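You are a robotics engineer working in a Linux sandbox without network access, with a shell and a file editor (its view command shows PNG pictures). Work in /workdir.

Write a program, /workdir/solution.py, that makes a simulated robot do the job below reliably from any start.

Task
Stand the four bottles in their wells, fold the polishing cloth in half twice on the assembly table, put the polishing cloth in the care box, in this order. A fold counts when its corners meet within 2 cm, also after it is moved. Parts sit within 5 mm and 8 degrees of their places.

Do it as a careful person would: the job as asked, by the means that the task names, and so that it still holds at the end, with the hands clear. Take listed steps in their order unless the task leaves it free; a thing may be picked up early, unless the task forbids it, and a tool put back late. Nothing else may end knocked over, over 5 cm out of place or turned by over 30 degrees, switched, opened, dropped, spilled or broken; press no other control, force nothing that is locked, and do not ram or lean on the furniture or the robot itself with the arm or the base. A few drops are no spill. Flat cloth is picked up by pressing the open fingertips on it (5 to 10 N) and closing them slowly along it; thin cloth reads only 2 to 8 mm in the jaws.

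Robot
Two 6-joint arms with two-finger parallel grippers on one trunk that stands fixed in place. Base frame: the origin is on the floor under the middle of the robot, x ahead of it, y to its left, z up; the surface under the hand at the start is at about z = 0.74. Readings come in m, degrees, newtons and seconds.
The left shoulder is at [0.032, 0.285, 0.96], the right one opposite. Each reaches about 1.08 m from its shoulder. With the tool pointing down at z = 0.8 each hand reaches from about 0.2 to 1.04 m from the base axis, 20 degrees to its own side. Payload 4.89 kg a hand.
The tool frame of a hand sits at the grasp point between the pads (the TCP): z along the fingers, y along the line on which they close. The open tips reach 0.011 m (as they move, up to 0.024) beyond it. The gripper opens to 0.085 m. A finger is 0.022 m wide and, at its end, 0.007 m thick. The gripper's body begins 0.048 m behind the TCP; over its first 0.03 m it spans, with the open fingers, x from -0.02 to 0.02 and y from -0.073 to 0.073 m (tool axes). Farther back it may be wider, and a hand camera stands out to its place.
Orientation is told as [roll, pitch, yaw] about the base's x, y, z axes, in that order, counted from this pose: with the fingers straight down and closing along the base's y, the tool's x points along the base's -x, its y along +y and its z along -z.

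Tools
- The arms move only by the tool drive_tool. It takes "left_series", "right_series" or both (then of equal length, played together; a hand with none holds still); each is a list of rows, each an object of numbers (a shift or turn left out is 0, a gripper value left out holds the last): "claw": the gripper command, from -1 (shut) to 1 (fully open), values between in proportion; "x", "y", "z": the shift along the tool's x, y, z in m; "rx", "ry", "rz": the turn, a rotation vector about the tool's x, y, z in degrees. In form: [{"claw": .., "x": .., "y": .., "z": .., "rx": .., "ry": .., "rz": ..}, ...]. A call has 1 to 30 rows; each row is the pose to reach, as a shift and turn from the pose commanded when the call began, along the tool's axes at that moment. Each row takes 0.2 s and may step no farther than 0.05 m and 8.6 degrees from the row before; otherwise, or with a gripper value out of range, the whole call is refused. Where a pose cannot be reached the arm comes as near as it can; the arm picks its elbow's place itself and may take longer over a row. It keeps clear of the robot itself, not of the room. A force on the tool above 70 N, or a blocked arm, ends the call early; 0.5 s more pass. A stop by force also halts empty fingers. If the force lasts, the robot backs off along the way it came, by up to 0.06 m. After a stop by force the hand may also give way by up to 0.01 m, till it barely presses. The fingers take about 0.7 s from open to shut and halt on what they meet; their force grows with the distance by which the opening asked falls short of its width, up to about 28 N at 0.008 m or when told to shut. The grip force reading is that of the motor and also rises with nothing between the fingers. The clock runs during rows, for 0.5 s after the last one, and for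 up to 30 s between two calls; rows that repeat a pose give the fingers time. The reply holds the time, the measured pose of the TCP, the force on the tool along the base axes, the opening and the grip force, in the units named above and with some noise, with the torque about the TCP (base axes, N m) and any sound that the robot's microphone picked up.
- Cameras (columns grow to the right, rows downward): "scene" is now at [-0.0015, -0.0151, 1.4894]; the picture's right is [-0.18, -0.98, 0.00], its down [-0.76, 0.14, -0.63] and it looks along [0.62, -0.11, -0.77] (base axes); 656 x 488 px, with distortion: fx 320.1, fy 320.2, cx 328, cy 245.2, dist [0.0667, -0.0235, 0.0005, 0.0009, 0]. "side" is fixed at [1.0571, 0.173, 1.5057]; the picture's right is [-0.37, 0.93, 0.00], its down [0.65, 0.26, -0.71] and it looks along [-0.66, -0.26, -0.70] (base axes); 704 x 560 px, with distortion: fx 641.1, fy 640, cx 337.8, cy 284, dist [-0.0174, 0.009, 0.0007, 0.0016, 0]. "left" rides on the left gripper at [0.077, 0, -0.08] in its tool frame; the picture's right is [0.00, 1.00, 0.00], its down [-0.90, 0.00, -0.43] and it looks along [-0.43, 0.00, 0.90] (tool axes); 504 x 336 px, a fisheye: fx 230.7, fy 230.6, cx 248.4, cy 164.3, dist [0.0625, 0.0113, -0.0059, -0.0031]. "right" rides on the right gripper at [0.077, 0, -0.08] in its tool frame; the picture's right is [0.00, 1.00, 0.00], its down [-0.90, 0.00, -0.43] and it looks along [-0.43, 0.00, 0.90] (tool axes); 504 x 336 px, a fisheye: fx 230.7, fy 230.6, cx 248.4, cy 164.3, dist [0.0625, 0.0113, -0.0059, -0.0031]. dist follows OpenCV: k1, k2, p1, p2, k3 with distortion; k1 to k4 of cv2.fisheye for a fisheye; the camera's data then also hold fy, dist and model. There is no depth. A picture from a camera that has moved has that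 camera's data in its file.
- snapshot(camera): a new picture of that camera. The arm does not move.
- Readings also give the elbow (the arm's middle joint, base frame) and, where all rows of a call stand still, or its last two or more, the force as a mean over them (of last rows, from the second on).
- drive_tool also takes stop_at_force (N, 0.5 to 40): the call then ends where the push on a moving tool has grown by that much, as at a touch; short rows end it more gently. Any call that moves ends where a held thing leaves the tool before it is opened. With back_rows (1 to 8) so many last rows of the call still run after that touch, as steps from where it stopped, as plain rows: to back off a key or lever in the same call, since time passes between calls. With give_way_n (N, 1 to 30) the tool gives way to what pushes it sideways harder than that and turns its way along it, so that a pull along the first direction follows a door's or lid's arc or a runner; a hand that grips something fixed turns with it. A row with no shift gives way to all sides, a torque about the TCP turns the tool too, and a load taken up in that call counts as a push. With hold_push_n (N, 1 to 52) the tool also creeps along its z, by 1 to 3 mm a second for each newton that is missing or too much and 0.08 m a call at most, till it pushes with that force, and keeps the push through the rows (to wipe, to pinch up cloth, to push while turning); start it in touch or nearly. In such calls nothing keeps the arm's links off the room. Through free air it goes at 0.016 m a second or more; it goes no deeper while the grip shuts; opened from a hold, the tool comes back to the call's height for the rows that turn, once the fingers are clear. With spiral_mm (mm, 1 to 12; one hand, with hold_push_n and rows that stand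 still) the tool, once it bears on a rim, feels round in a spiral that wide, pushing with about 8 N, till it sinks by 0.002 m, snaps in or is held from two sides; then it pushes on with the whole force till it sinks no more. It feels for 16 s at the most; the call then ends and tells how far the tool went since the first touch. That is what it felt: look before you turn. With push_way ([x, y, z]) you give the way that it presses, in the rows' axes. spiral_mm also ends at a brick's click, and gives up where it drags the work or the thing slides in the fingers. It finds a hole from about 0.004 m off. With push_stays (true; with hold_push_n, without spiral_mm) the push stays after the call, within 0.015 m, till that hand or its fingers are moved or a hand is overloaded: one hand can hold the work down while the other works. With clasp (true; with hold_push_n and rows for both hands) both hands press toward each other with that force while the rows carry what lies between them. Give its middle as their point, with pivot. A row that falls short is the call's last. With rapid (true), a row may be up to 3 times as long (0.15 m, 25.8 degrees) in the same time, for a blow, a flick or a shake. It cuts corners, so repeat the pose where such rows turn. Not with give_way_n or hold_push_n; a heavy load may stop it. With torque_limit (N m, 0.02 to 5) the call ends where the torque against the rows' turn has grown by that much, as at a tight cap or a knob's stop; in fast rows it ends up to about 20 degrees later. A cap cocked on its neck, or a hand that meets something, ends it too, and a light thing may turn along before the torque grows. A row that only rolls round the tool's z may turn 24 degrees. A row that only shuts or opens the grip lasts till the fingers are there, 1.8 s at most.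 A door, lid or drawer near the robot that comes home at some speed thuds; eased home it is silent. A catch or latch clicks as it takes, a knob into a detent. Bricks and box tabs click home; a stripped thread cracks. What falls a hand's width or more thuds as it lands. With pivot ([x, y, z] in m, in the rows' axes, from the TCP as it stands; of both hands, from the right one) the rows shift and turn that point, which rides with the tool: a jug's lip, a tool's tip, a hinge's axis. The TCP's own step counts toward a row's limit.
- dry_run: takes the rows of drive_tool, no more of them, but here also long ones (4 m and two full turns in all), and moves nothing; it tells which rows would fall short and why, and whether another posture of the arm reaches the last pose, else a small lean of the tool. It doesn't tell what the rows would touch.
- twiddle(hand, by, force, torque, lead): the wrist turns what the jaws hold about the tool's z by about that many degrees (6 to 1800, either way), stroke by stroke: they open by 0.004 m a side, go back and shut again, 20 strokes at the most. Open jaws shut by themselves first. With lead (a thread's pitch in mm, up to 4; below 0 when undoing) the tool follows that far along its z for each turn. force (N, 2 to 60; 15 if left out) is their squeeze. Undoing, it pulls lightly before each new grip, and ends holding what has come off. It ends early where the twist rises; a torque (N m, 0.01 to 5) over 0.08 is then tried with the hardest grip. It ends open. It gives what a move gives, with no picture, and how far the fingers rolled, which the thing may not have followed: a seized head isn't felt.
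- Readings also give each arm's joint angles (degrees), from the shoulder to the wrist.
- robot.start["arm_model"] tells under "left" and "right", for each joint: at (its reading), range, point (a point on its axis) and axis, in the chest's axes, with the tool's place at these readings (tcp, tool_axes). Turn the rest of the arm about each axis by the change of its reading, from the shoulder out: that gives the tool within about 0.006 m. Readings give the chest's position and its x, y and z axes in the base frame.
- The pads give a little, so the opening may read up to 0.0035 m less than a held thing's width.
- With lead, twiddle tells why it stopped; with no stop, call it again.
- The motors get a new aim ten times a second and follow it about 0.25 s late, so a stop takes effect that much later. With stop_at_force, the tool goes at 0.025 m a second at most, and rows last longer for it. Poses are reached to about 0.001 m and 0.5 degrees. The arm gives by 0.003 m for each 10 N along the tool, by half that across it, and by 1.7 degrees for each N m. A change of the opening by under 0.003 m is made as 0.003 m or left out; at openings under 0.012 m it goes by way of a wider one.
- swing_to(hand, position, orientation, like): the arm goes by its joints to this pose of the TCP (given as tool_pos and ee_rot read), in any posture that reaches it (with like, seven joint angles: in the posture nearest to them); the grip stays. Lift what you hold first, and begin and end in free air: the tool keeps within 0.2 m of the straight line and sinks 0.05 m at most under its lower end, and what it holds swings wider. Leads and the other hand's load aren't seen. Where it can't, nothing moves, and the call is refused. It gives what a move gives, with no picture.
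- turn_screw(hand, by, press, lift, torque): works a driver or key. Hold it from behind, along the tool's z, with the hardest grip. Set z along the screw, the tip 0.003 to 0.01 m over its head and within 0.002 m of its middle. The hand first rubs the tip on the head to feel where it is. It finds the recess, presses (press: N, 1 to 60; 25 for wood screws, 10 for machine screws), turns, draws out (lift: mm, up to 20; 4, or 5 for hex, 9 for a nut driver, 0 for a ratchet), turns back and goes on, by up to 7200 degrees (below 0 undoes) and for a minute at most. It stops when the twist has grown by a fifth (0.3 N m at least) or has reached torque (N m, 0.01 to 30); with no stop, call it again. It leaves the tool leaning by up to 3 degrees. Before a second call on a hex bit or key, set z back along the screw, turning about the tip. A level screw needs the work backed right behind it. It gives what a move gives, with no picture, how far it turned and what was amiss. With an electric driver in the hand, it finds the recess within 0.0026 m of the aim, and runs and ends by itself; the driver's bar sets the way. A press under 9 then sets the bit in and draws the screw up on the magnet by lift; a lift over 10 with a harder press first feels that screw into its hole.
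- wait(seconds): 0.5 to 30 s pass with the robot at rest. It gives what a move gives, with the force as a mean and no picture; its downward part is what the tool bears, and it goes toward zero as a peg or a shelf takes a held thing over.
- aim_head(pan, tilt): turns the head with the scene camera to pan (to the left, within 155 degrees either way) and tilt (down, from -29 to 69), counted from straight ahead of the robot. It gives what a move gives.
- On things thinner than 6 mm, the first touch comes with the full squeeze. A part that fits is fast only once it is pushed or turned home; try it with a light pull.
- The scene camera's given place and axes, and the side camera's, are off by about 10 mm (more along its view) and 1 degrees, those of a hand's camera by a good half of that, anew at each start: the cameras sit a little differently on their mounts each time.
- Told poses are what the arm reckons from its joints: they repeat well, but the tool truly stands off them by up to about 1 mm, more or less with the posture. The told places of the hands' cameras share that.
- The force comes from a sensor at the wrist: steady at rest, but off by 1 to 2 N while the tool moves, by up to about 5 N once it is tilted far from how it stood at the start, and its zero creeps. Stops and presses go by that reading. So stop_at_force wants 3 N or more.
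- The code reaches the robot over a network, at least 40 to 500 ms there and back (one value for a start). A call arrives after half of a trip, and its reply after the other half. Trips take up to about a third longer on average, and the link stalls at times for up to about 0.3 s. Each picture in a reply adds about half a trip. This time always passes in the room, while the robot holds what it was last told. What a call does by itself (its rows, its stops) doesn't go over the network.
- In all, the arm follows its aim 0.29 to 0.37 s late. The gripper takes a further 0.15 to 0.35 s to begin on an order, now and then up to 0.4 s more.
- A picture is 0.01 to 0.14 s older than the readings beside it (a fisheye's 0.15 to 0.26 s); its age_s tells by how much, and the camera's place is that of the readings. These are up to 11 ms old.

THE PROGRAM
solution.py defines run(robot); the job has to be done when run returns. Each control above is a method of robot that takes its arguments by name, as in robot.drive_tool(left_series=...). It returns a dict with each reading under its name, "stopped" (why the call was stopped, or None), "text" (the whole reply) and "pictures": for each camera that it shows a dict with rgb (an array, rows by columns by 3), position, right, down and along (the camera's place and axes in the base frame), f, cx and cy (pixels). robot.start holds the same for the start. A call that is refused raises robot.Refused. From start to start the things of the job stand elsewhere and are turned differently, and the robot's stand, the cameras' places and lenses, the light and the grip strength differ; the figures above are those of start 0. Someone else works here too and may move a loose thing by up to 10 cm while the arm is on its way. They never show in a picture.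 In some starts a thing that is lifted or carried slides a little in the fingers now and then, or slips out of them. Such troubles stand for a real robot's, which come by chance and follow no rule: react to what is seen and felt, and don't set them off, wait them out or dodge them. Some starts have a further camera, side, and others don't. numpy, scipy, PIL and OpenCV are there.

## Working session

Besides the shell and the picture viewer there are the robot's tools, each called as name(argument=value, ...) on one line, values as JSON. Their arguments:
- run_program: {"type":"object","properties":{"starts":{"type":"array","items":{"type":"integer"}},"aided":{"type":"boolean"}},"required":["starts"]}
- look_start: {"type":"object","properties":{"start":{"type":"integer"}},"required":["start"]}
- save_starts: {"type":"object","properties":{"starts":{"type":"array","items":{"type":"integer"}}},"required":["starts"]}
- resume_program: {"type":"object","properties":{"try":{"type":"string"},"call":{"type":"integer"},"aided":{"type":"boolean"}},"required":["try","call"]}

Start 0 reads:
time_s: 0.0
left_tool_pos: [0.6328, 0.1657, 1.0692]
left_ee_rot: [0.0, 0.0, 0.0]
left_force: [0.0, 0.0, 0.0]
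left_moment: [0.0, 0.0, 0.0]
left_gripper_width: 0.0851
left_grasp_force: 0.1
left_joint angles: [11.6, 17.0, 0.0, 81.1, 98.1, 90.0, 11.6]
left_elbow: [0.1799, 0.388, 1.366]
right_tool_pos: [0.5829, -0.3084, 1.0107]
right_ee_rot: [0.0, 0.0, 0.0]
right_force: [0.0, 0.0, 0.0]
right_moment: [0.0, 0.0, 0.0]
right_gripper_width: 0.0851
right_grasp_force: 0.0
right_joint angles: [-2.5, 6.5, 0.0, 102.8, 109.3, 90.0, -2.4]
right_elbow: [0.1079, -0.4151, 1.3819]
chest position: [-0.0, 0.0001, 0.9598]
chest axes: [[1.0, 0.0, 0.0], [0.0, 1.0, 0.0], [0.0, 0.0, 1.0]]
head pan, tilt: [-10.2, 50.7]
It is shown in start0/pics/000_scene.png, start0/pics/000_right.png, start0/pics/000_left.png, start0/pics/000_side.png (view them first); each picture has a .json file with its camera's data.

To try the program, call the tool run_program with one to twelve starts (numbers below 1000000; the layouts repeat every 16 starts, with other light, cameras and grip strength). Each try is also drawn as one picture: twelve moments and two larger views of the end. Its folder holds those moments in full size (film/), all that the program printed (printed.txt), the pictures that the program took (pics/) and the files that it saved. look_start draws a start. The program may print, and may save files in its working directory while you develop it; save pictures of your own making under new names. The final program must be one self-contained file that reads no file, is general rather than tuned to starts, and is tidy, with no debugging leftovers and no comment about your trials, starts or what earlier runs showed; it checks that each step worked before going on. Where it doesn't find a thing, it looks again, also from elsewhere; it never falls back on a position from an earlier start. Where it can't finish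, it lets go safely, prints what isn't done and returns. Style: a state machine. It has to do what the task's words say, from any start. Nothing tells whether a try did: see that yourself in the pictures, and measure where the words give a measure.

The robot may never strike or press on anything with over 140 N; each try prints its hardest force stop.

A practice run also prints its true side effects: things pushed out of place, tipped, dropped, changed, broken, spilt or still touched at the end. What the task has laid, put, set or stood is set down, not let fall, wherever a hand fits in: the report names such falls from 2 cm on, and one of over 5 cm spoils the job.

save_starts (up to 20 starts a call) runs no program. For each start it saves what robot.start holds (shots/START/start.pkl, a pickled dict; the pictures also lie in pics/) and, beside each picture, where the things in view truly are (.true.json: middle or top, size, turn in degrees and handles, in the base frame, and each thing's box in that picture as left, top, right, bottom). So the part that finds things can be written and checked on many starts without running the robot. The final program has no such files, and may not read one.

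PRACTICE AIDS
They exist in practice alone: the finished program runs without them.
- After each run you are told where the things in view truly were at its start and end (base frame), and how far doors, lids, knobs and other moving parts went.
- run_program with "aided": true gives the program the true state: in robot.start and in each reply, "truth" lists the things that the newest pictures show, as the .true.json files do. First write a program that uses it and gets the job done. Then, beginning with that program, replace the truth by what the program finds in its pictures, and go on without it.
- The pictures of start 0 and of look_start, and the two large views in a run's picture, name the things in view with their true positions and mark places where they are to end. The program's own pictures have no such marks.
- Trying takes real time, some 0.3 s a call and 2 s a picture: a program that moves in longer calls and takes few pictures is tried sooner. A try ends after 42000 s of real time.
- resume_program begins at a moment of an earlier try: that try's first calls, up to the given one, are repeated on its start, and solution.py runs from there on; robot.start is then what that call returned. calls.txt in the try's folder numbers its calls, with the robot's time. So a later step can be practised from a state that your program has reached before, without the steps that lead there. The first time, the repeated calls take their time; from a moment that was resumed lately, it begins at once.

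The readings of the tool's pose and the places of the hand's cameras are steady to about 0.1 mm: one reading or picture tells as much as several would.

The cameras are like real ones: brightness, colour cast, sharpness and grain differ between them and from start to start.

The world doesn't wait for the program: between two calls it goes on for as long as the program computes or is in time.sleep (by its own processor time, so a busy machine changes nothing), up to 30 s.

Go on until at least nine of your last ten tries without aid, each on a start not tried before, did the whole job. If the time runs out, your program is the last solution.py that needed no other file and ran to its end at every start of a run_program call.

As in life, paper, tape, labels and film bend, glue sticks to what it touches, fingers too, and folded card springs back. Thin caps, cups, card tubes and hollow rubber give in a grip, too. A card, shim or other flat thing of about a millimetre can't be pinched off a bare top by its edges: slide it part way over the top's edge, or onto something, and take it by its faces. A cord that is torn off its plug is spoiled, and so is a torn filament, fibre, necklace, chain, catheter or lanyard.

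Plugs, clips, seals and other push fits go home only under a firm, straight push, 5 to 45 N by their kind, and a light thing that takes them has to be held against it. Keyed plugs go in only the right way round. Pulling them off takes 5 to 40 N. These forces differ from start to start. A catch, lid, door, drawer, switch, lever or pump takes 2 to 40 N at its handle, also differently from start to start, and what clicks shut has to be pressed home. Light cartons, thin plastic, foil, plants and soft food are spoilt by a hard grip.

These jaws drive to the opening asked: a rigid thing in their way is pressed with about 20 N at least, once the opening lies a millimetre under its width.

```bash
cd /workdir && ls -laR . | head -60 && nproc && free -g && python3 -V && python3 -c "import cv2, scipy, numpy; print(cv2.__version__, scipy.__version__, numpy.__version__)"
```

```text
.:
total 16
drwxr-xr-x  4 agent agent 4096 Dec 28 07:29 .
drwxr-xr-x 22 root  root  4096 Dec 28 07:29 ..
drwxr-xr-x  2 agent agent 4096 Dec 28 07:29 pics
drwxr-xr-x  3 agent agent 4096 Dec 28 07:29 start0

./pics:
total 8
drwxr-xr-x 2 agent agent 4096 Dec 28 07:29 .
drwxr-xr-x 4 agent agent 4096 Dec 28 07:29 ..

./start0:
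total 12
drwxr-xr-x 3 agent agent 4096 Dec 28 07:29 .
drwxr-xr-x 4 agent agent 4096 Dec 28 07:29 ..
drwxr-xr-x 2 agent agent 4096 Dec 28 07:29 pics

./start0/pics:
total 1540
drwxr-xr-x 2 agent agent   4096 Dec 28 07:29 .
drwxr-xr-x 3 agent agent   4096 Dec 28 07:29 ..
-rw-r--r-- 1 agent agent    272 Jan  1  1970 000_left.json
-rw-r--r-- 1 agent agent 263566 Jan  1  1970 000_left.png
-rw-r--r-- 1 agent agent    272 Jan  1  1970 000_right.json
-rw-r--r-- 1 agent agent 272387 Jan  1  1970 000_right.png
-rw-r--r-- 1 agent agent    276 Jan  1  1970 000_scene.json
-rw-r--r-- 1 agent agent 459534 Jan  1  1970 000_scene.png
-rw-r--r-- 1 agent agent    272 Jan  1  1970 000_side.json
-rw-r--r-- 1 agent agent 546326 Jan  1  1970 000_side.png
2
               total        used        free      shared  buff/cache   available
Mem:               3           0           3           0           0           3
Swap:              0           0           0
Python 3.13.15
4.12.0 1.16.1 2.3.5
```

View /workdir/start0/pics/000_scene.png

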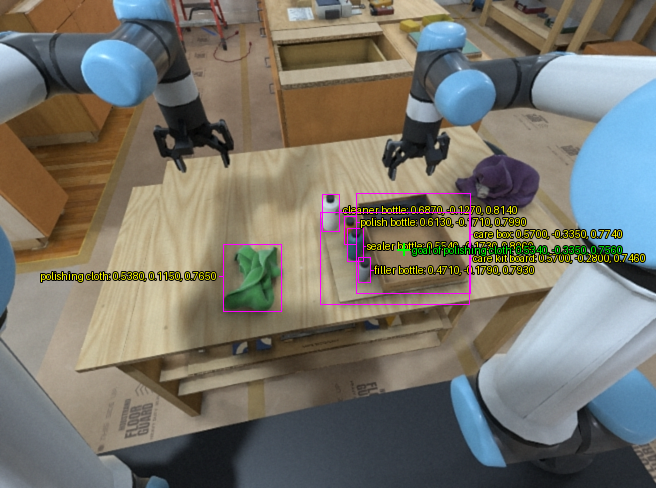

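View /workdir/start0/pics/000_side.png

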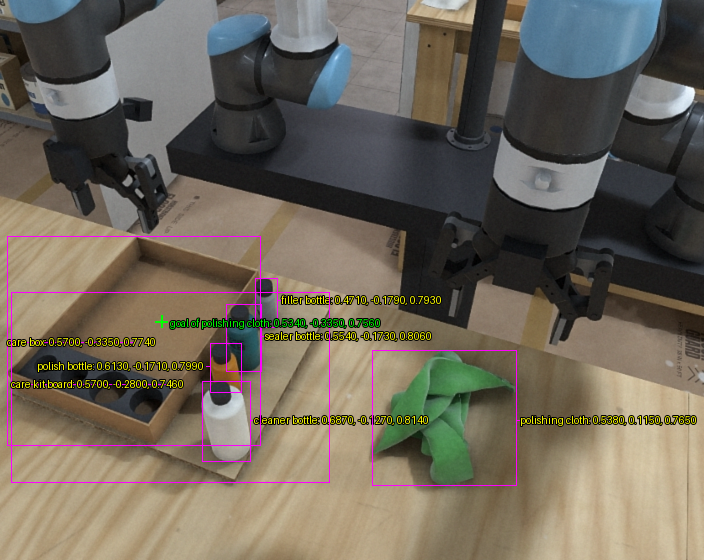

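View /workdir/start0/pics/000_left.png

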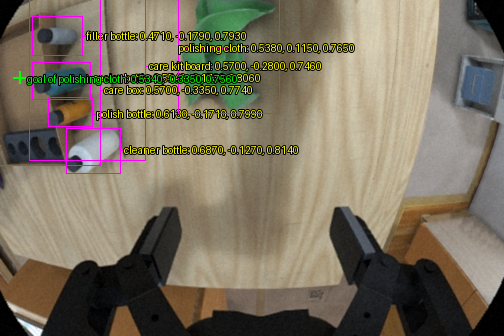

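View /workdir/start0/pics/000_right.png

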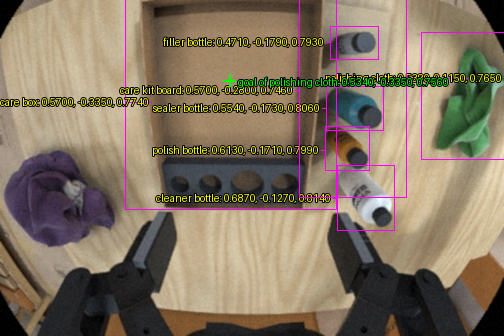

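save_starts(starts=[0,1,2,3,4,5,6,7,8,9,10,11,12,13,14,15])

```text
shots/0: start.pkl, pics/000_scene.true.json, pics/000_right.true.json, pics/000_left.true.json, pics/000_side.true.json
shots/1: start.pkl, pics/000_scene.true.json, pics/000_right.true.json, pics/000_left.true.json, pics/000_side.true.json
shots/2: start.pkl, pics/000_scene.true.json, pics/000_right.true.json, pics/000_left.true.json, pics/000_side.true.json
shots/3: start.pkl, pics/000_scene.true.json, pics/000_right.true.json, pics/000_left.true.json, pics/000_side.true.json
shots/4: start.pkl, pics/000_scene.true.json, pics/000_right.true.json, pics/000_left.true.json, pics/000_side.true.json
shots/5: start.pkl, pics/000_scene.true.json, pics/000_right.true.json, pics/000_left.true.json, pics/000_side.true.json
shots/6: start.pkl, pics/000_scene.true.json, pics/000_right.true.json, pics/000_left.true.json, pics/000_side.true.json
shots/7: start.pkl, pics/000_scene.true.json, pics/000_right.true.json, pics/000_left.true.json, pics/000_side.true.json
shots/8: start.pkl, pics/000_scene.true.json, pics/000_right.true.json, pics/000_left.true.json, pics/000_side.true.json
shots/9: start.pkl, pics/000_scene.true.json, pics/000_right.true.json, pics/000_left.true.json, pics/000_side.true.json
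shots/10: start.pkl, pics/000_scene.true.json, pics/000_right.true.json, pics/000_left.true.json, pics/000_side.true.json
shots/11: start.pkl, pics/000_scene.true.json, pics/000_right.true.json, pics/000_left.true.json, pics/000_side.true.json
shots/12: start.pkl, pics/000_scene.true.json, pics/000_right.true.json, pics/000_left.true.json, pics/000_side.true.json
shots/13: start.pkl, pics/000_scene.true.json, pics/000_right.true.json, pics/000_left.true.json, pics/000_side.true.json
shots/14: start.pkl, pics/000_scene.true.json, pics/000_right.true.json, pics/000_left.true.json, pics/000_side.true.json
shots/15: start.pkl, pics/000_scene.true.json, pics/000_right.true.json, pics/000_left.true.json, pics/000_side.true.json
```

```bash
cd /workdir && cat start0/pics/*.json; ls -R shots | head -40
```

```text
{"position": [0.5563, 0.1662, 1.1501], "right": [0.0003, 1.0, 0.0012], "down": [0.9017, -0.0008, 0.4322], "along": [0.4322, 0.0009, -0.9017], "f": 230.7, "cx": 248.4, "cy": 164.3, "fy": 230.6, "dist": [0.0625, 0.0113, -0.0059, -0.0031], "model": "fisheye", "age_s": 0.168}{"position": [0.5056, -0.3087, 1.0907], "right": [0.0005, 1.0, 0.0008], "down": [0.9022, -0.0008, 0.4314], "along": [0.4314, 0.0005, -0.9022], "f": 230.7, "cx": 248.4, "cy": 164.3, "fy": 230.6, "dist": [0.0625, 0.0113, -0.0059, -0.0031], "model": "fisheye", "age_s": 0.17}{"position": [-0.0015, -0.0151, 1.4894], "right": [-0.1765, -0.9843, 0.0], "down": [-0.762, 0.1366, -0.633], "along": [0.623, -0.1117, -0.7742], "f": 320.1, "cx": 328.0, "cy": 245.2, "fy": 320.2, "dist": [0.0667, -0.0235, 0.0005, 0.0009, 0], "model": "radial", "age_s": 0.024}{"position": [1.0571, 0.173, 1.5057], "right": [-0.3717, 0.9283, 0.0], "down": [0.6518, 0.261, -0.7121], "along": [-0.661, -0.2647, -0.7021], "f": 641.1, "cx": 337.8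, "cy": 284.0, "fy": 640.0, "dist": [-0.0174, 0.009, 0.0007, 0.0016, 0], "model": "radial", "age_s": 0.025}shots:
0
1
10
11
12
13
14
15
2
3
4
5
6
7
8
9

shots/0:
pics
start.pkl

shots/0/pics:
000_left.json
000_left.png
000_left.true.json
000_right.json
000_right.png
000_right.true.json
000_scene.json
000_scene.png
000_scene.true.json
000_side.json
000_side.png
000_side.true.json

shots/1:
pics
start.pkl
```

```bash
cd /workdir && cat shots/0/pics/000_scene.true.json; echo; cat shots/0/pics/000_right.true.json; echo; python3 -c "
import pickle, numpy as np
d=pickle.load(open('shots/0/start.pkl','rb'))
def show(d,ind=0):
    for k,v in d.items():
        if isinstance(v,dict): print(' '*ind,k); show(v,ind+2)
        elif isinstance(v,np.ndarray): print(' '*ind,k,v.shape,v.dtype)
        else: print(' '*ind,k,repr(v)[:1500])
show(d)
"
```

```text
{"time_s": 0.0, "things": [{"name": "sealer bottle", "centre": [0.554, -0.173, 0.806], "size": [0.042, 0.042, 0.109], "yaw": 78.0, "tilt": 0, "foot_top_z": [0.752, 0.861], "box": [347, 228, 363, 261]}, {"name": "cleaner bottle", "centre": [0.687, -0.127, 0.814], "size": [0.051, 0.051, 0.124], "yaw": -17.0, "tilt": 0, "foot_top_z": [0.752, 0.876], "box": [322, 194, 339, 231]}, {"name": "polish bottle", "centre": [0.613, -0.171, 0.799], "size": [0.035, 0.035, 0.094], "yaw": -77.0, "tilt": 0, "foot_top_z": [0.752, 0.846], "box": [344, 216, 356, 244]}, {"name": "filler bottle", "centre": [0.471, -0.179, 0.793], "size": [0.029, 0.029, 0.082], "yaw": 16.0, "tilt": 0, "foot_top_z": [0.752, 0.834], "box": [358, 257, 370, 282]}, {"name": "polishing cloth", "centre": [0.538, 0.115, 0.765], "corners": [[0.456, 0.205, 0.744], [0.431, 0.088, 0.743], [0.628, 0.05, 0.751], [0.628, 0.154, 0.743]], "top_z": 0.823, "own_corners": [[0.608, 0.18, 0.744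], [0.549, 0.093, 0.742], [0.456, 0.205, 0.744], [0.628, 0.05, 0.751]], "lies_open": 0.2, "box": [223, 244, 281, 311]}, {"name": "assembly table", "top": [0.76, -0.14, 0.74], "size": [1.34, 0.78], "yaw": -90.0}, {"name": "care box", "top": [0.534, -0.335, 0.756], "size": [0.224, 0.232], "yaw": -90.0}, {"name": "care box", "centre": [0.57, -0.335, 0.774], "size": [0.23, 0.31, 0.045], "yaw": -90.0, "tilt": 0, "foot_top_z": [0.752, 0.797], "box": [356, 193, 470, 293]}, {"name": "care kit board", "centre": [0.57, -0.28, 0.746], "size": [0.36, 0.32, 0.012], "yaw": -90.0, "tilt": 0, "foot_top_z": [0.74, 0.752], "box": [320, 212, 469, 304]}]}
{"time_s": 0.0, "things": [{"name": "sealer bottle", "centre": [0.554, -0.173, 0.806], "size": [0.042, 0.042, 0.109], "yaw": 78.0, "tilt": 0, "foot_top_z": [0.752, 0.861], "box": [326, 86, 383, 130]}, {"name": "cleaner bottle", "centre": [0.687, -0.127, 0.814], "size": [0.051, 0.051, 0.124], "yaw": -17.0, "tilt": 0, "foot_top_z": [0.752, 0.876], "box": [337, 165, 394, 230]}, {"name": "polish bottle", "centre": [0.613, -0.171, 0.799], "size": [0.035, 0.035, 0.094], "yaw": -77.0, "tilt": 0, "foot_top_z": [0.752, 0.846], "box": [325, 126, 369, 170]}, {"name": "filler bottle", "centre": [0.471, -0.179, 0.793], "size": [0.029, 0.029, 0.082], "yaw": 16.0, "tilt": 0, "foot_top_z": [0.752, 0.834], "box": [330, 26, 378, 59]}, {"name": "polishing cloth", "centre": [0.538, 0.115, 0.765], "corners": [[0.456, 0.205, 0.744], [0.431, 0.088, 0.743], [0.628, 0.05, 0.751], [0.628, 0.154, 0.743]], "top_z": 0.823, "own_corners": [[0.608, 0.18, 0.744], [0.549, 0.093, 0.742], [0.456, 0.205, 0.744], [0.628, 0.05, 0.751]], "lies_open": 0.2, "box": [421, 32, 514, 159]}, {"name": "assembly table", "top": [0.76, -0.14, 0.74], "size": [1.34, 0.78], "yaw": -90.0}, {"name":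 "care box", "top": [0.534, -0.335, 0.756], "size": [0.224, 0.232], "yaw": -90.0}, {"name": "care box", "centre": [0.57, -0.335, 0.774], "size": [0.23, 0.31, 0.045], "yaw": -90.0, "tilt": 0, "foot_top_z": [0.752, 0.797], "box": [125, -5, 336, 209]}, {"name": "care kit board", "centre": [0.57, -0.28, 0.746], "size": [0.36, 0.32, 0.012], "yaw": -90.0, "tilt": 0, "foot_top_z": [0.74, 0.752], "box": [299, -1, 406, 197]}]}
 stopped None
 text 'time_s: 0.0\nleft_tool_pos: [0.6328, 0.1657, 1.0692]\nleft_ee_rot: [0.0, 0.0, 0.0]\nleft_force: [0.0, 0.0, 0.0]\nleft_moment: [0.0, 0.0, 0.0]\nleft_gripper_width: 0.0851\nleft_grasp_force: 0.1\nleft_joint angles: [11.6, 17.0, 0.0, 81.1, 98.1, 90.0, 11.6]\nleft_elbow: [0.1799, 0.388, 1.366]\nright_tool_pos: [0.5829, -0.3084, 1.0107]\nright_ee_rot: [0.0, 0.0, 0.0]\nright_force: [0.0, 0.0, 0.0]\nright_moment: [0.0, 0.0, 0.0]\nright_gripper_width: 0.0851\nright_grasp_force: 0.0\nright_joint angles: [-2.5, 6.5, 0.0, 102.8, 109.3, 90.0, -2.4]\nright_elbow: [0.1079, -0.4151, 1.3819]\nchest position: [-0.0, 0.0001, 0.9598]\nchest axes: [[1.0, 0.0, 0.0], [0.0, 1.0, 0.0], [0.0, 0.0, 1.0]]\nhead pan, tilt: [-10.2, 50.7]'
 time_s 0.0
 left_tool_pos [0.6328, 0.1657, 1.0692]
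 left_ee_rot [0.0, 0.0, 0.0]
 left_force [0.0, 0.0, 0.0]
 left_moment [0.0, 0.0, 0.0]
 left_gripper_width 0.0851
 left_grasp_force 0.1
 left_joint angles [11.6, 17.0, 0.0, 81.1, 98.1, 90.0, 11.6]
 left_elbow [0.1799, 0.388, 1.366]
 right_tool_pos [0.5829, -0.3084, 1.0107]
 right_ee_rot [0.0, 0.0, 0.0]
 right_force [0.0, 0.0, 0.0]
 right_moment [0.0, 0.0, 0.0]
 right_gripper_width 0.0851
 right_grasp_force 0.0
 right_joint angles [-2.5, 6.5, 0.0, 102.8, 109.3, 90.0, -2.4]
 right_elbow [0.1079, -0.4151, 1.3819]
 chest position [-0.0, 0.0001, 0.9598]
 chest axes [[1.0, 0.0, 0.0], [0.0, 1.0, 0.0], [0.0, 0.0, 1.0]]
 head pan, tilt [-10.2, 50.7]
 pictures
   scene
     position (3,) float64
     right (3,) float64
     down (3,) float64
     along (3,) float64
     f 320.1
     cx 328.0
     cy 245.2
     fy 320.2
     dist (5,) float64
     model 'radial'
     age_s 0.024
     rgb (488, 656, 3) uint8
   right
     position (3,) float64
     right (3,) float64
     down (3,) float64
     along (3,) float64
     f 230.7
     cx 248.4
     cy 164.3
     fy 230.6
     dist (4,) float64
     model 'fisheye'
     age_s 0.17
     rgb (336, 504, 3) uint8
   left
     position (3,) float64
     right (3,) float64
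     down (3,) float64
     along (3,) float64
     f 230.7
     cx 248.4
     cy 164.3
     fy 230.6
     dist (4,) float64
     model 'fisheye'
     age_s 0.168
     rgb (336, 504, 3) uint8
   side
     position (3,) float64
     right (3,) float64
     down (3,) float64
     along (3,) float64
     f 641.1
     cx 337.8
     cy 284.0
     fy 640.0
     dist (5,) float64
     model 'radial'
     age_s 0.025
     rgb (560, 704, 3) uint8
 arm_model
   left
     at [11.61, 16.98, 0.0, 81.12, 98.12, 90.0, 11.57]
     range [[-170.0, 170.0], [-95.0, 112.0], [0.0, 0.0], [2.0, 164.0], [-66.0, 273.0], [-170.0, 170.0], [-175.0, 175.0]]
     point [[0.06, 0.42, 0.0], [0.0322, 0.2848, 0.0], [0.0322, 0.2848, 0.0], [0.1802, 0.3882, 0.4065], [0.5603, 0.31, 0.3512], [0.5347, 0.1856, 0.3512], [0.6327, 0.1655, 0.2513]]
     axis [[0.0, 0.0, -1.0], [0.2013, 0.9795, 0.0], [0.0, 0.0, 0.0], [0.2013, 0.9795, 0.0], [-0.2013, -0.9795, 0.0], [0.9795, -0.2013, 0.0003], [-0.0003, 0.0001, 1.0]]
     slides [False, False, False, False, False, False, False]
     tcp [0.6328, 0.1655, 0.1092]
     tool_axes [[-1.0, 0.0008, -0.0003], [0.0008, 1.0, -0.0001], [0.0003, -0.0001, -1.0]]
   right
     at [-2.46, 6.46, 0.0, 102.83, 109.26, 90.02, -2.42]
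     range [[-170.0, 170.0], [-95.0, 112.0], [0.0, 0.0], [2.0, 164.0], [-66.0, 273.0], [-170.0, 170.0], [-175.0, 175.0]]
     point [[0.06, -0.42, 0.0], [0.0659, -0.2821, 0.0], [0.0659, -0.2821, 0.0], [0.1081, -0.4151, 0.4223], [0.4777, -0.4309, 0.2928], [0.4832, -0.304, 0.2928], [0.583, -0.3084, 0.1927]]
     axis [[0.0, 0.0, 1.0], [0.0429, 0.9991, 0.0], [0.0, 0.0, 0.0], [0.0429, 0.9991, 0.0], [-0.0429, -0.9991, 0.0], [-0.9991, 0.0429, 0.0006], [-0.0006, -0.0004, -1.0]]
     slides [False, False, False, False, False, False, False]
     tcp [0.5829, -0.3084, 0.0507]
     tool_axes [[-1.0, 0.0006, 0.0006], [0.0006, 1.0, -0.0004], [-0.0006, -0.0004, -1.0]]
```

```bash
cd /workdir && mkdir -p view && python3 -c "
import cv2, numpy as np
for g in range(4):
    ims=[cv2.resize(cv2.imread(f'shots/{i}/pics/000_scene.png'),(800,600)) for i in range(g*4,g*4+4)]
    for i,im in enumerate(ims): cv2.putText(im,str(g*4+i),(10,30),0,1,(0,0,255),2)
    cv2.imwrite(f'view/scene{g}.png',np.vstack([np.hstack(ims[:2]),np.hstack(ims[2:])]))
"
```

```text
(no output)
```

View /workdir/view/scene0.png

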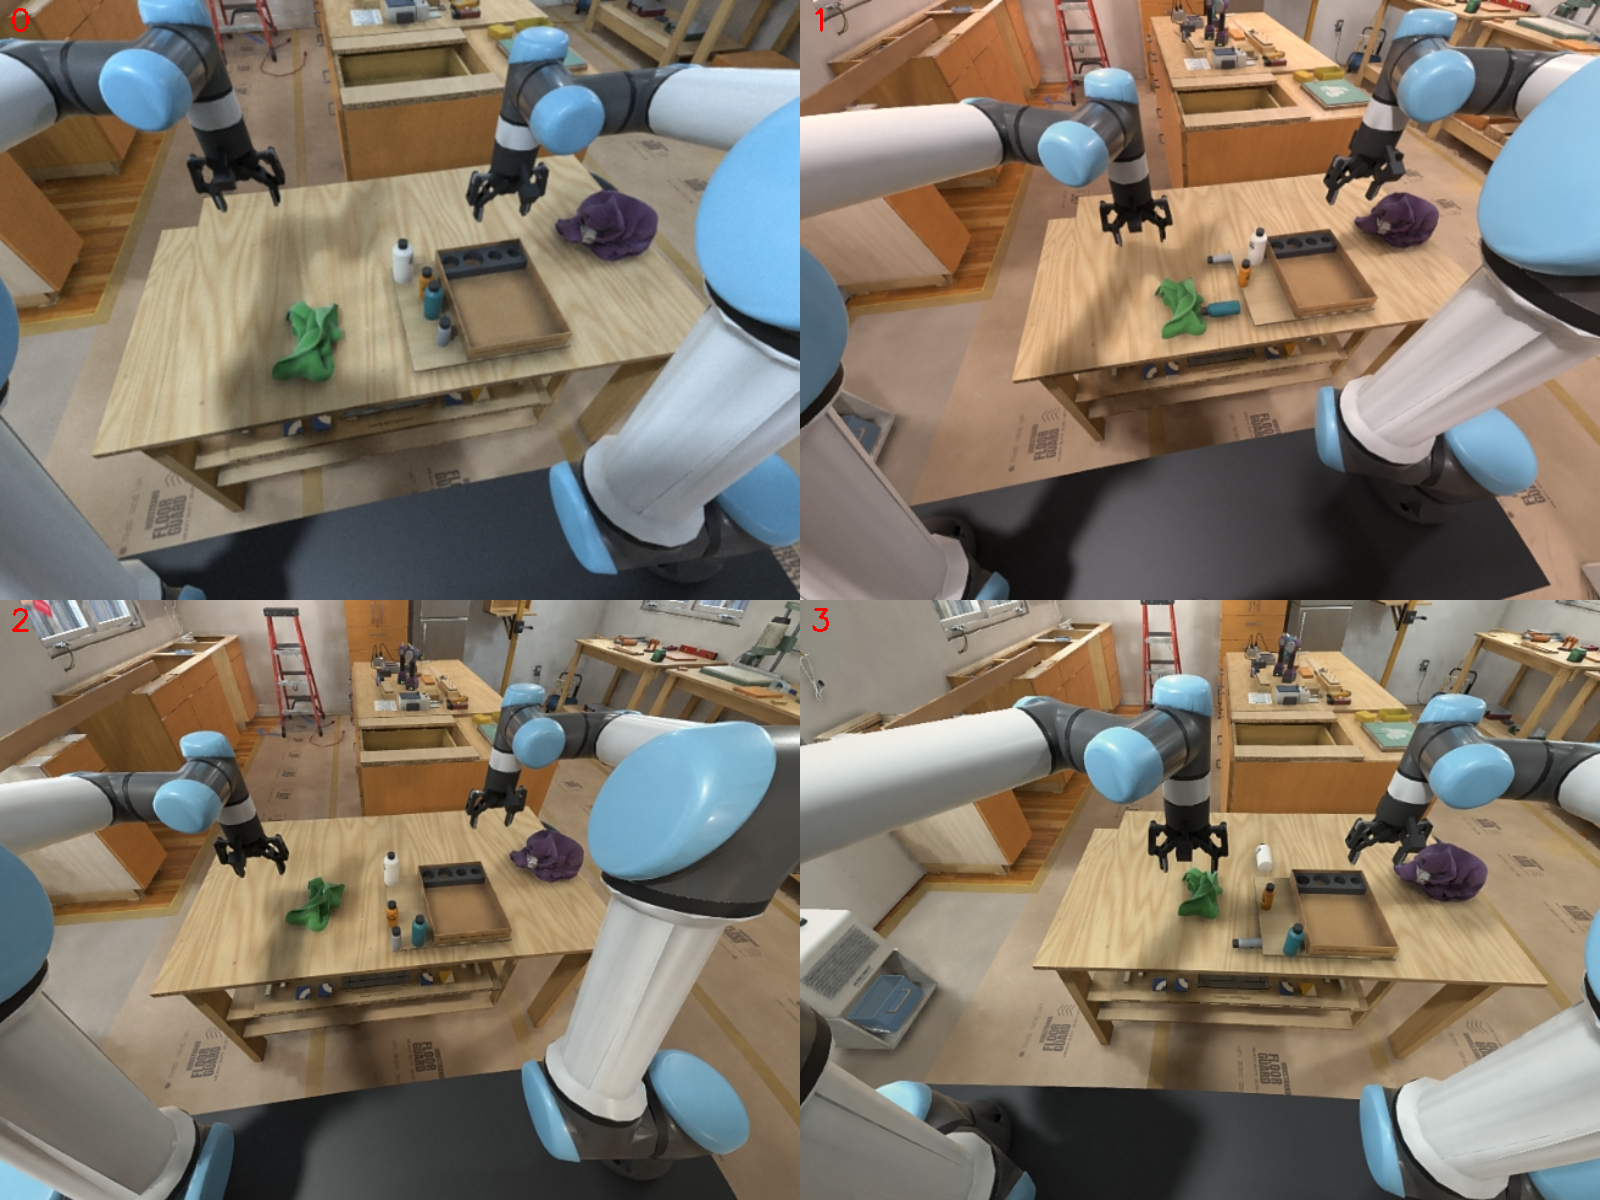

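View /workdir/view/scene1.png

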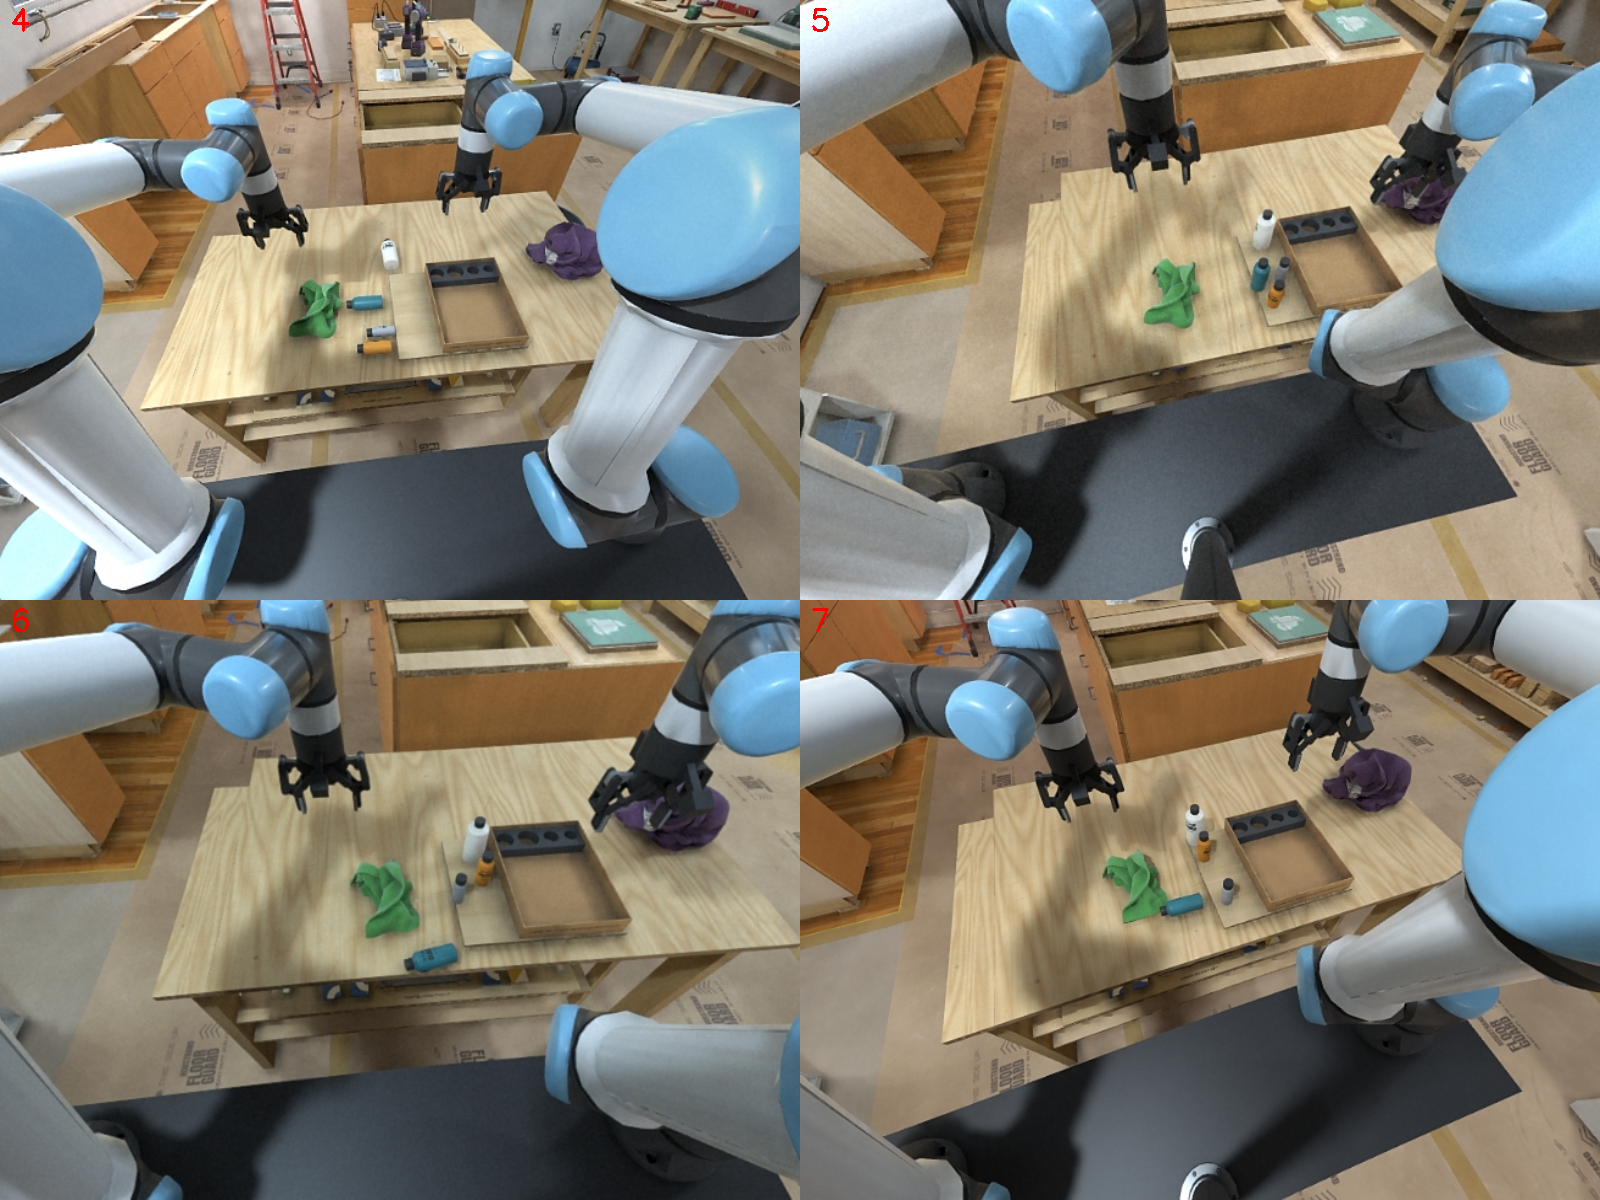

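View /workdir/view/scene2.png

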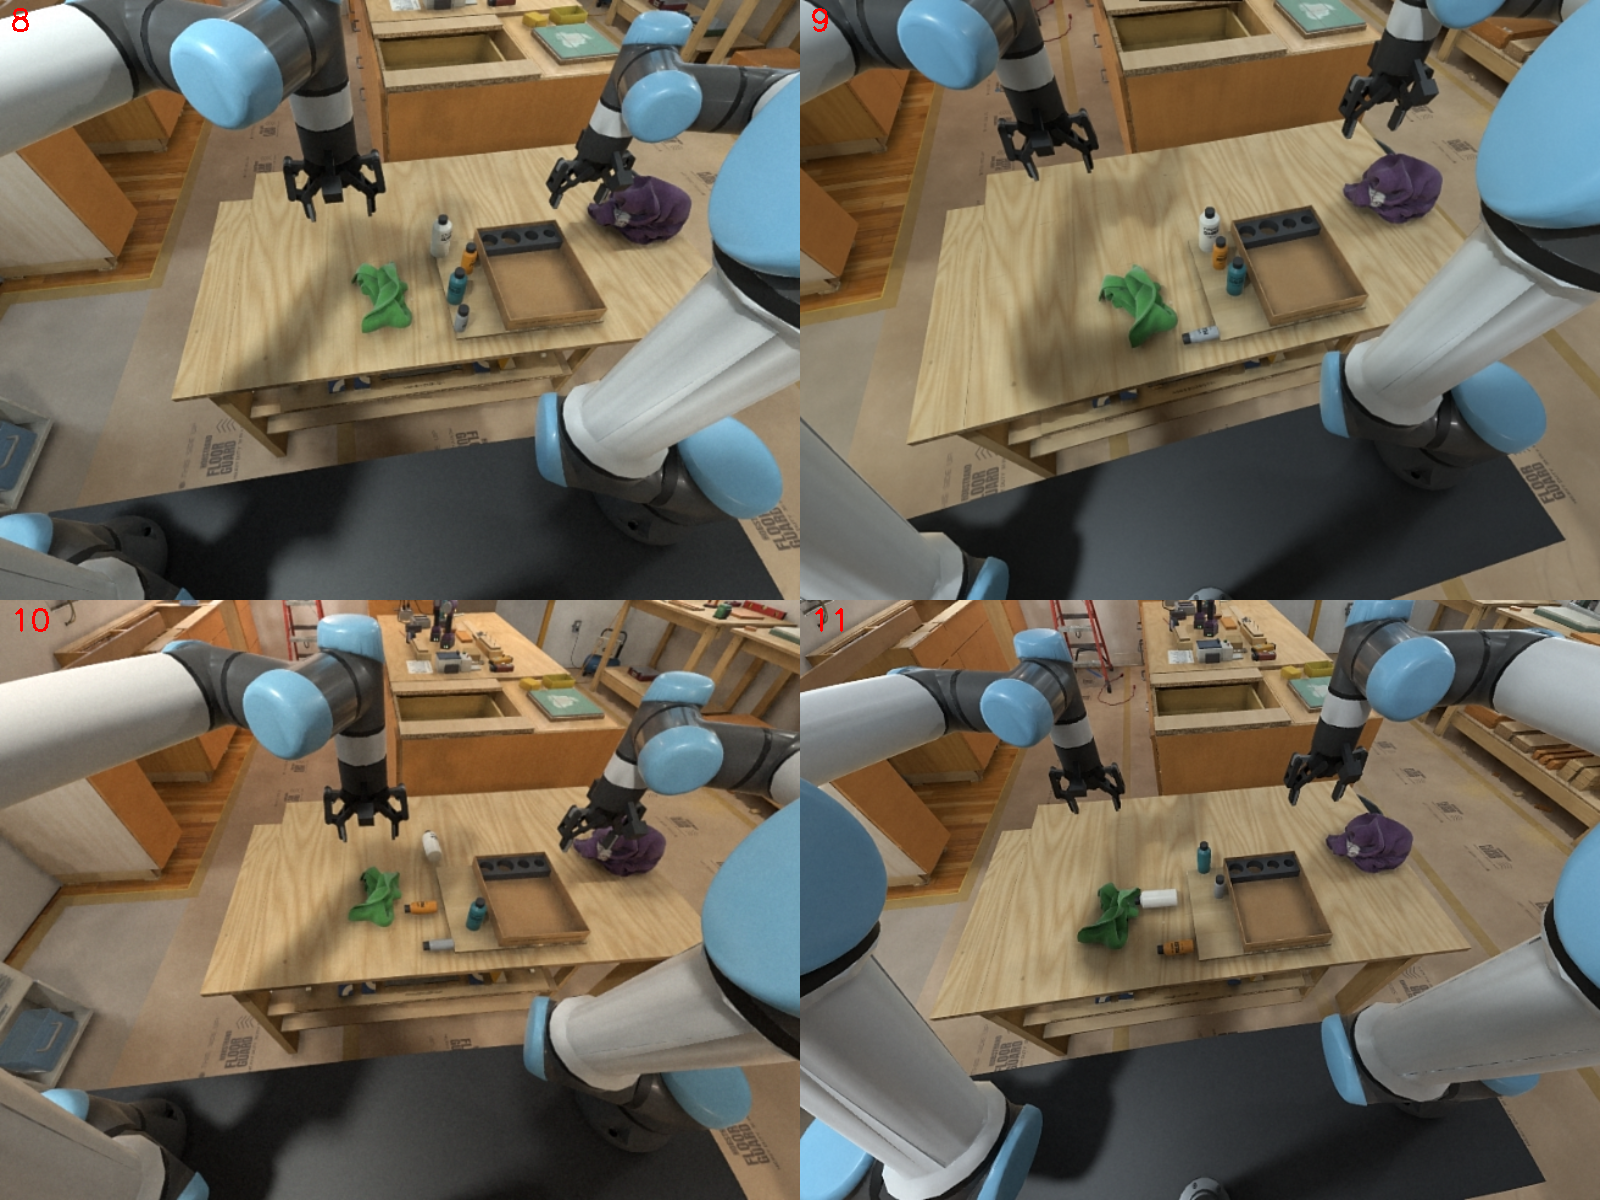

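View /workdir/view/scene3.png

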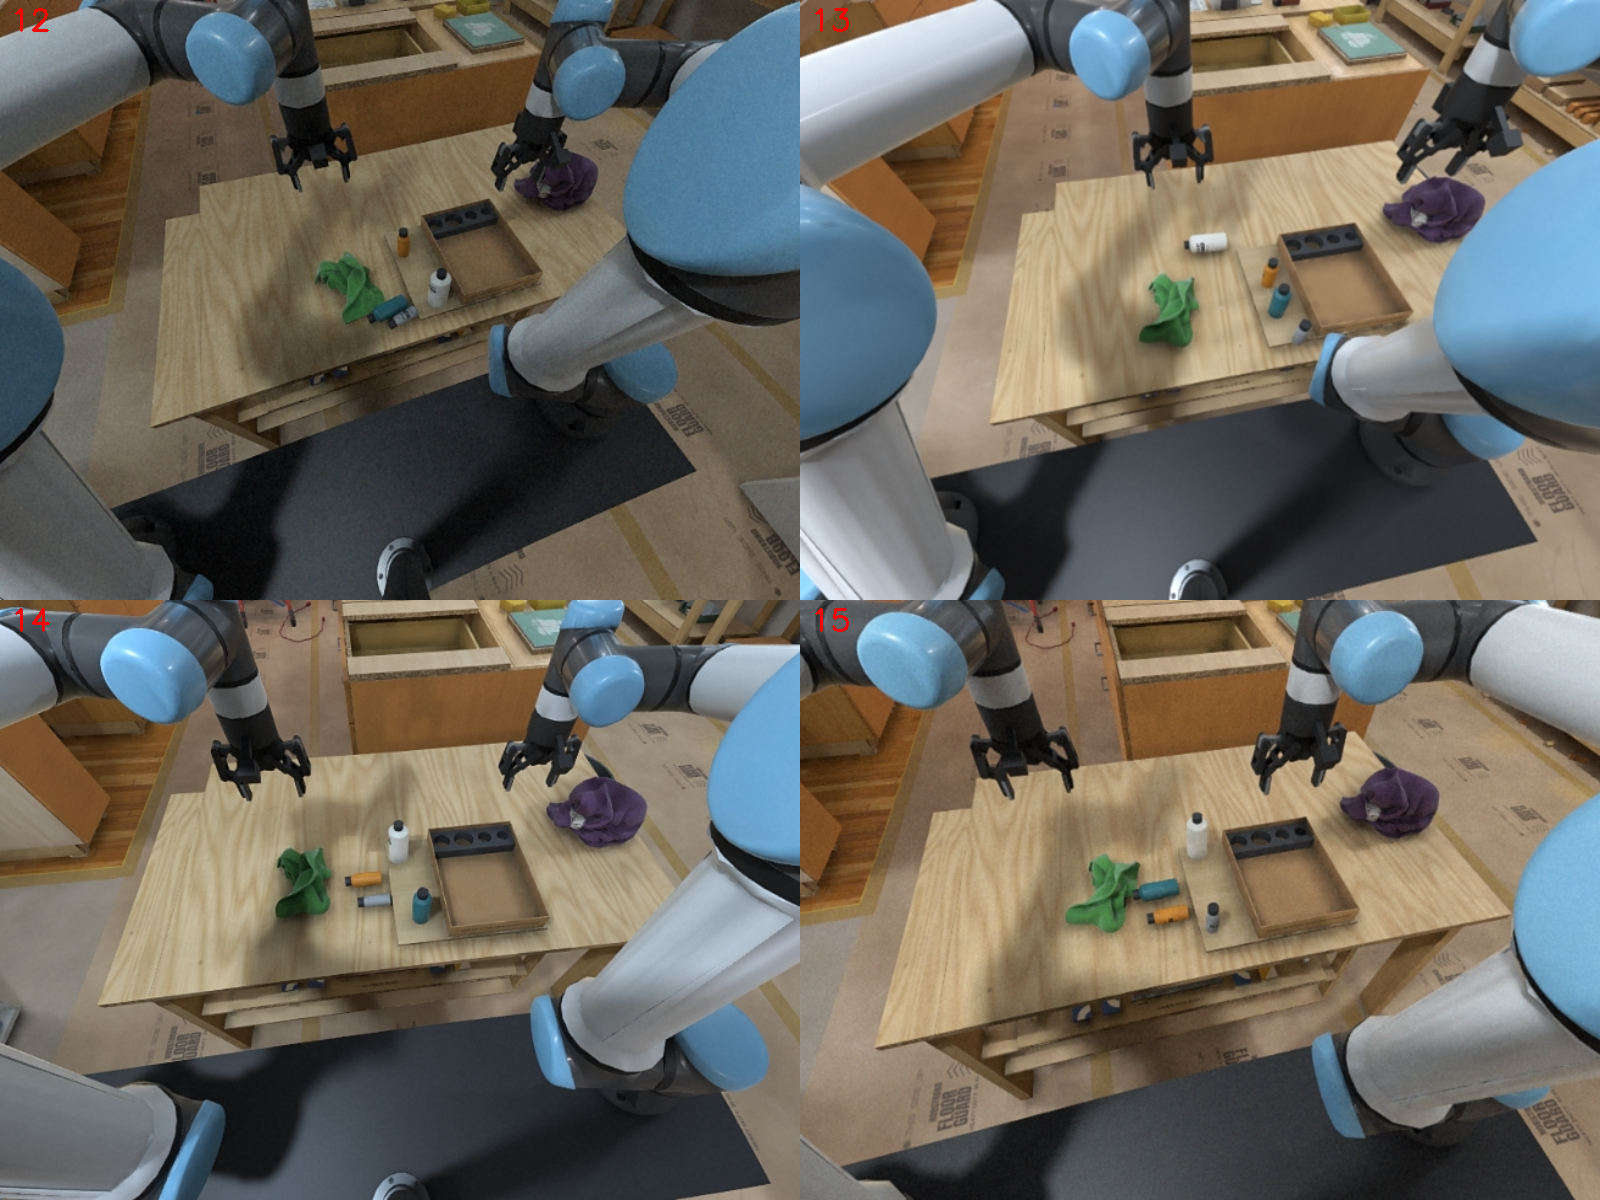

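```bash
cd /workdir && python3 -c "
import json,pickle,glob
for i in range(16):
    T={}
    for f in glob.glob(f'shots/{i}/pics/*.true.json'):
        for t in json.load(open(f))['things']:
            T[t['name']+('_top' if 'top' in t else '')]=t
    d=pickle.load(open(f'shots/{i}/start.pkl','rb'))
    print('==',i,d['left_tool_pos'],d['right_tool_pos'],d['head pan, tilt'],d['chest position'],list(d['pictures']))
    for k in sorted(T):
        t=T[k]
        if 'cloth' in k: print('  ',k,t['centre'],t.get('top_z'),t.get('lies_open'),t.get('own_corners'))
        else: print('  ',k,t.get('centre',t.get('top')),t['size'],t['yaw'], t.get('tilt',''))
"
```

```text
== 0 [0.6328, 0.1657, 1.0692] [0.5829, -0.3084, 1.0107] [-10.2, 50.7] [-0.0, 0.0001, 0.9598] ['scene', 'right', 'left', 'side']
   assembly table_top [0.76, -0.14, 0.74] [1.34, 0.78] -90.0 
   care box [0.57, -0.335, 0.774] [0.23, 0.31, 0.045] -90.0 0
   care box_top [0.534, -0.335, 0.756] [0.224, 0.232] -90.0 
   care kit board [0.57, -0.28, 0.746] [0.36, 0.32, 0.012] -90.0 0
   cleaner bottle [0.687, -0.127, 0.814] [0.051, 0.051, 0.124] -17.0 0
   filler bottle [0.471, -0.179, 0.793] [0.029, 0.029, 0.082] 16.0 0
   polish bottle [0.613, -0.171, 0.799] [0.035, 0.035, 0.094] -77.0 0
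   polishing cloth [0.538, 0.115, 0.765] 0.823 0.2 [[0.608, 0.18, 0.744], [0.549, 0.093, 0.742], [0.456, 0.205, 0.744], [0.628, 0.05, 0.751]]
   sealer bottle [0.554, -0.173, 0.806] [0.042, 0.042, 0.109] 78.0 0
== 1 [0.5602, 0.0254, 1.017] [0.5599, -0.4572, 1.0663] [-9.5, 51.3] [-0.0002, 0.0001, 0.9599] ['scene', 'right', 'left', 'side']
   assembly table_top [0.81, -0.29, 0.74] [1.34, 0.78] -90.0 
   care box [0.62, -0.485, 0.774] [0.23, 0.31, 0.045] -90.0 0
   care box_top [0.584, -0.485, 0.756] [0.224, 0.232] -90.0 
   care kit board [0.62, -0.43, 0.746] [0.36, 0.32, 0.012] -90.0 0
   cleaner bottle [0.713, -0.323, 0.814] [0.051, 0.051, 0.124] 178.0 0
   filler bottle [0.737, -0.208, 0.754] [0.029, 0.029, 0.082] 178.0 90
   polish bottle [0.617, -0.257, 0.799] [0.035, 0.035, 0.094] -32.0 0
   polishing cloth [0.565, -0.058, 0.765] 0.823 0.21 [[0.62, 0.021, 0.744], [0.581, -0.077, 0.742], [0.466, 0.012, 0.744], [0.667, -0.101, 0.751]]
   sealer bottle [0.524, -0.165, 0.761] [0.042, 0.042, 0.109] 179.0 90
== 2 [0.6073, 0.2597, 1.0021] [0.6897, -0.3364, 1.0406] [-5.9, 48.0] [-0.0002, 0.0003, 0.9599] ['scene', 'right', 'left', 'side']
   assembly table_top [0.86, -0.09, 0.74] [1.34, 0.78] -90.0 
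   care box [0.67, -0.285, 0.774] [0.23, 0.31, 0.045] -90.0 0
   care box_top [0.634, -0.285, 0.756] [0.224, 0.232] -90.0 
   care kit board [0.67, -0.23, 0.746] [0.36, 0.32, 0.012] -90.0 0
   cleaner bottle [0.801, -0.075, 0.814] [0.051, 0.051, 0.124] 165.0 0
   filler bottle [0.521, -0.061, 0.793] [0.029, 0.029, 0.082] 83.0 0
   polish bottle [0.609, -0.058, 0.799] [0.035, 0.035, 0.094] -115.0 0
   polishing cloth [0.725, 0.173, 0.765] 0.823 0.21 [[0.806, 0.222, 0.744], [0.731, 0.148, 0.742], [0.662, 0.277, 0.744], [0.8, 0.091, 0.751]]Traceback (most recent call last):
  File "<string>", line 13, in <module>
    else: print('  ',k,t.get('centre',t.get('top')),t['size'],t['yaw'], t.get('tilt',''))
                                                    ~^^^^^^^^
KeyError: 'size'
```

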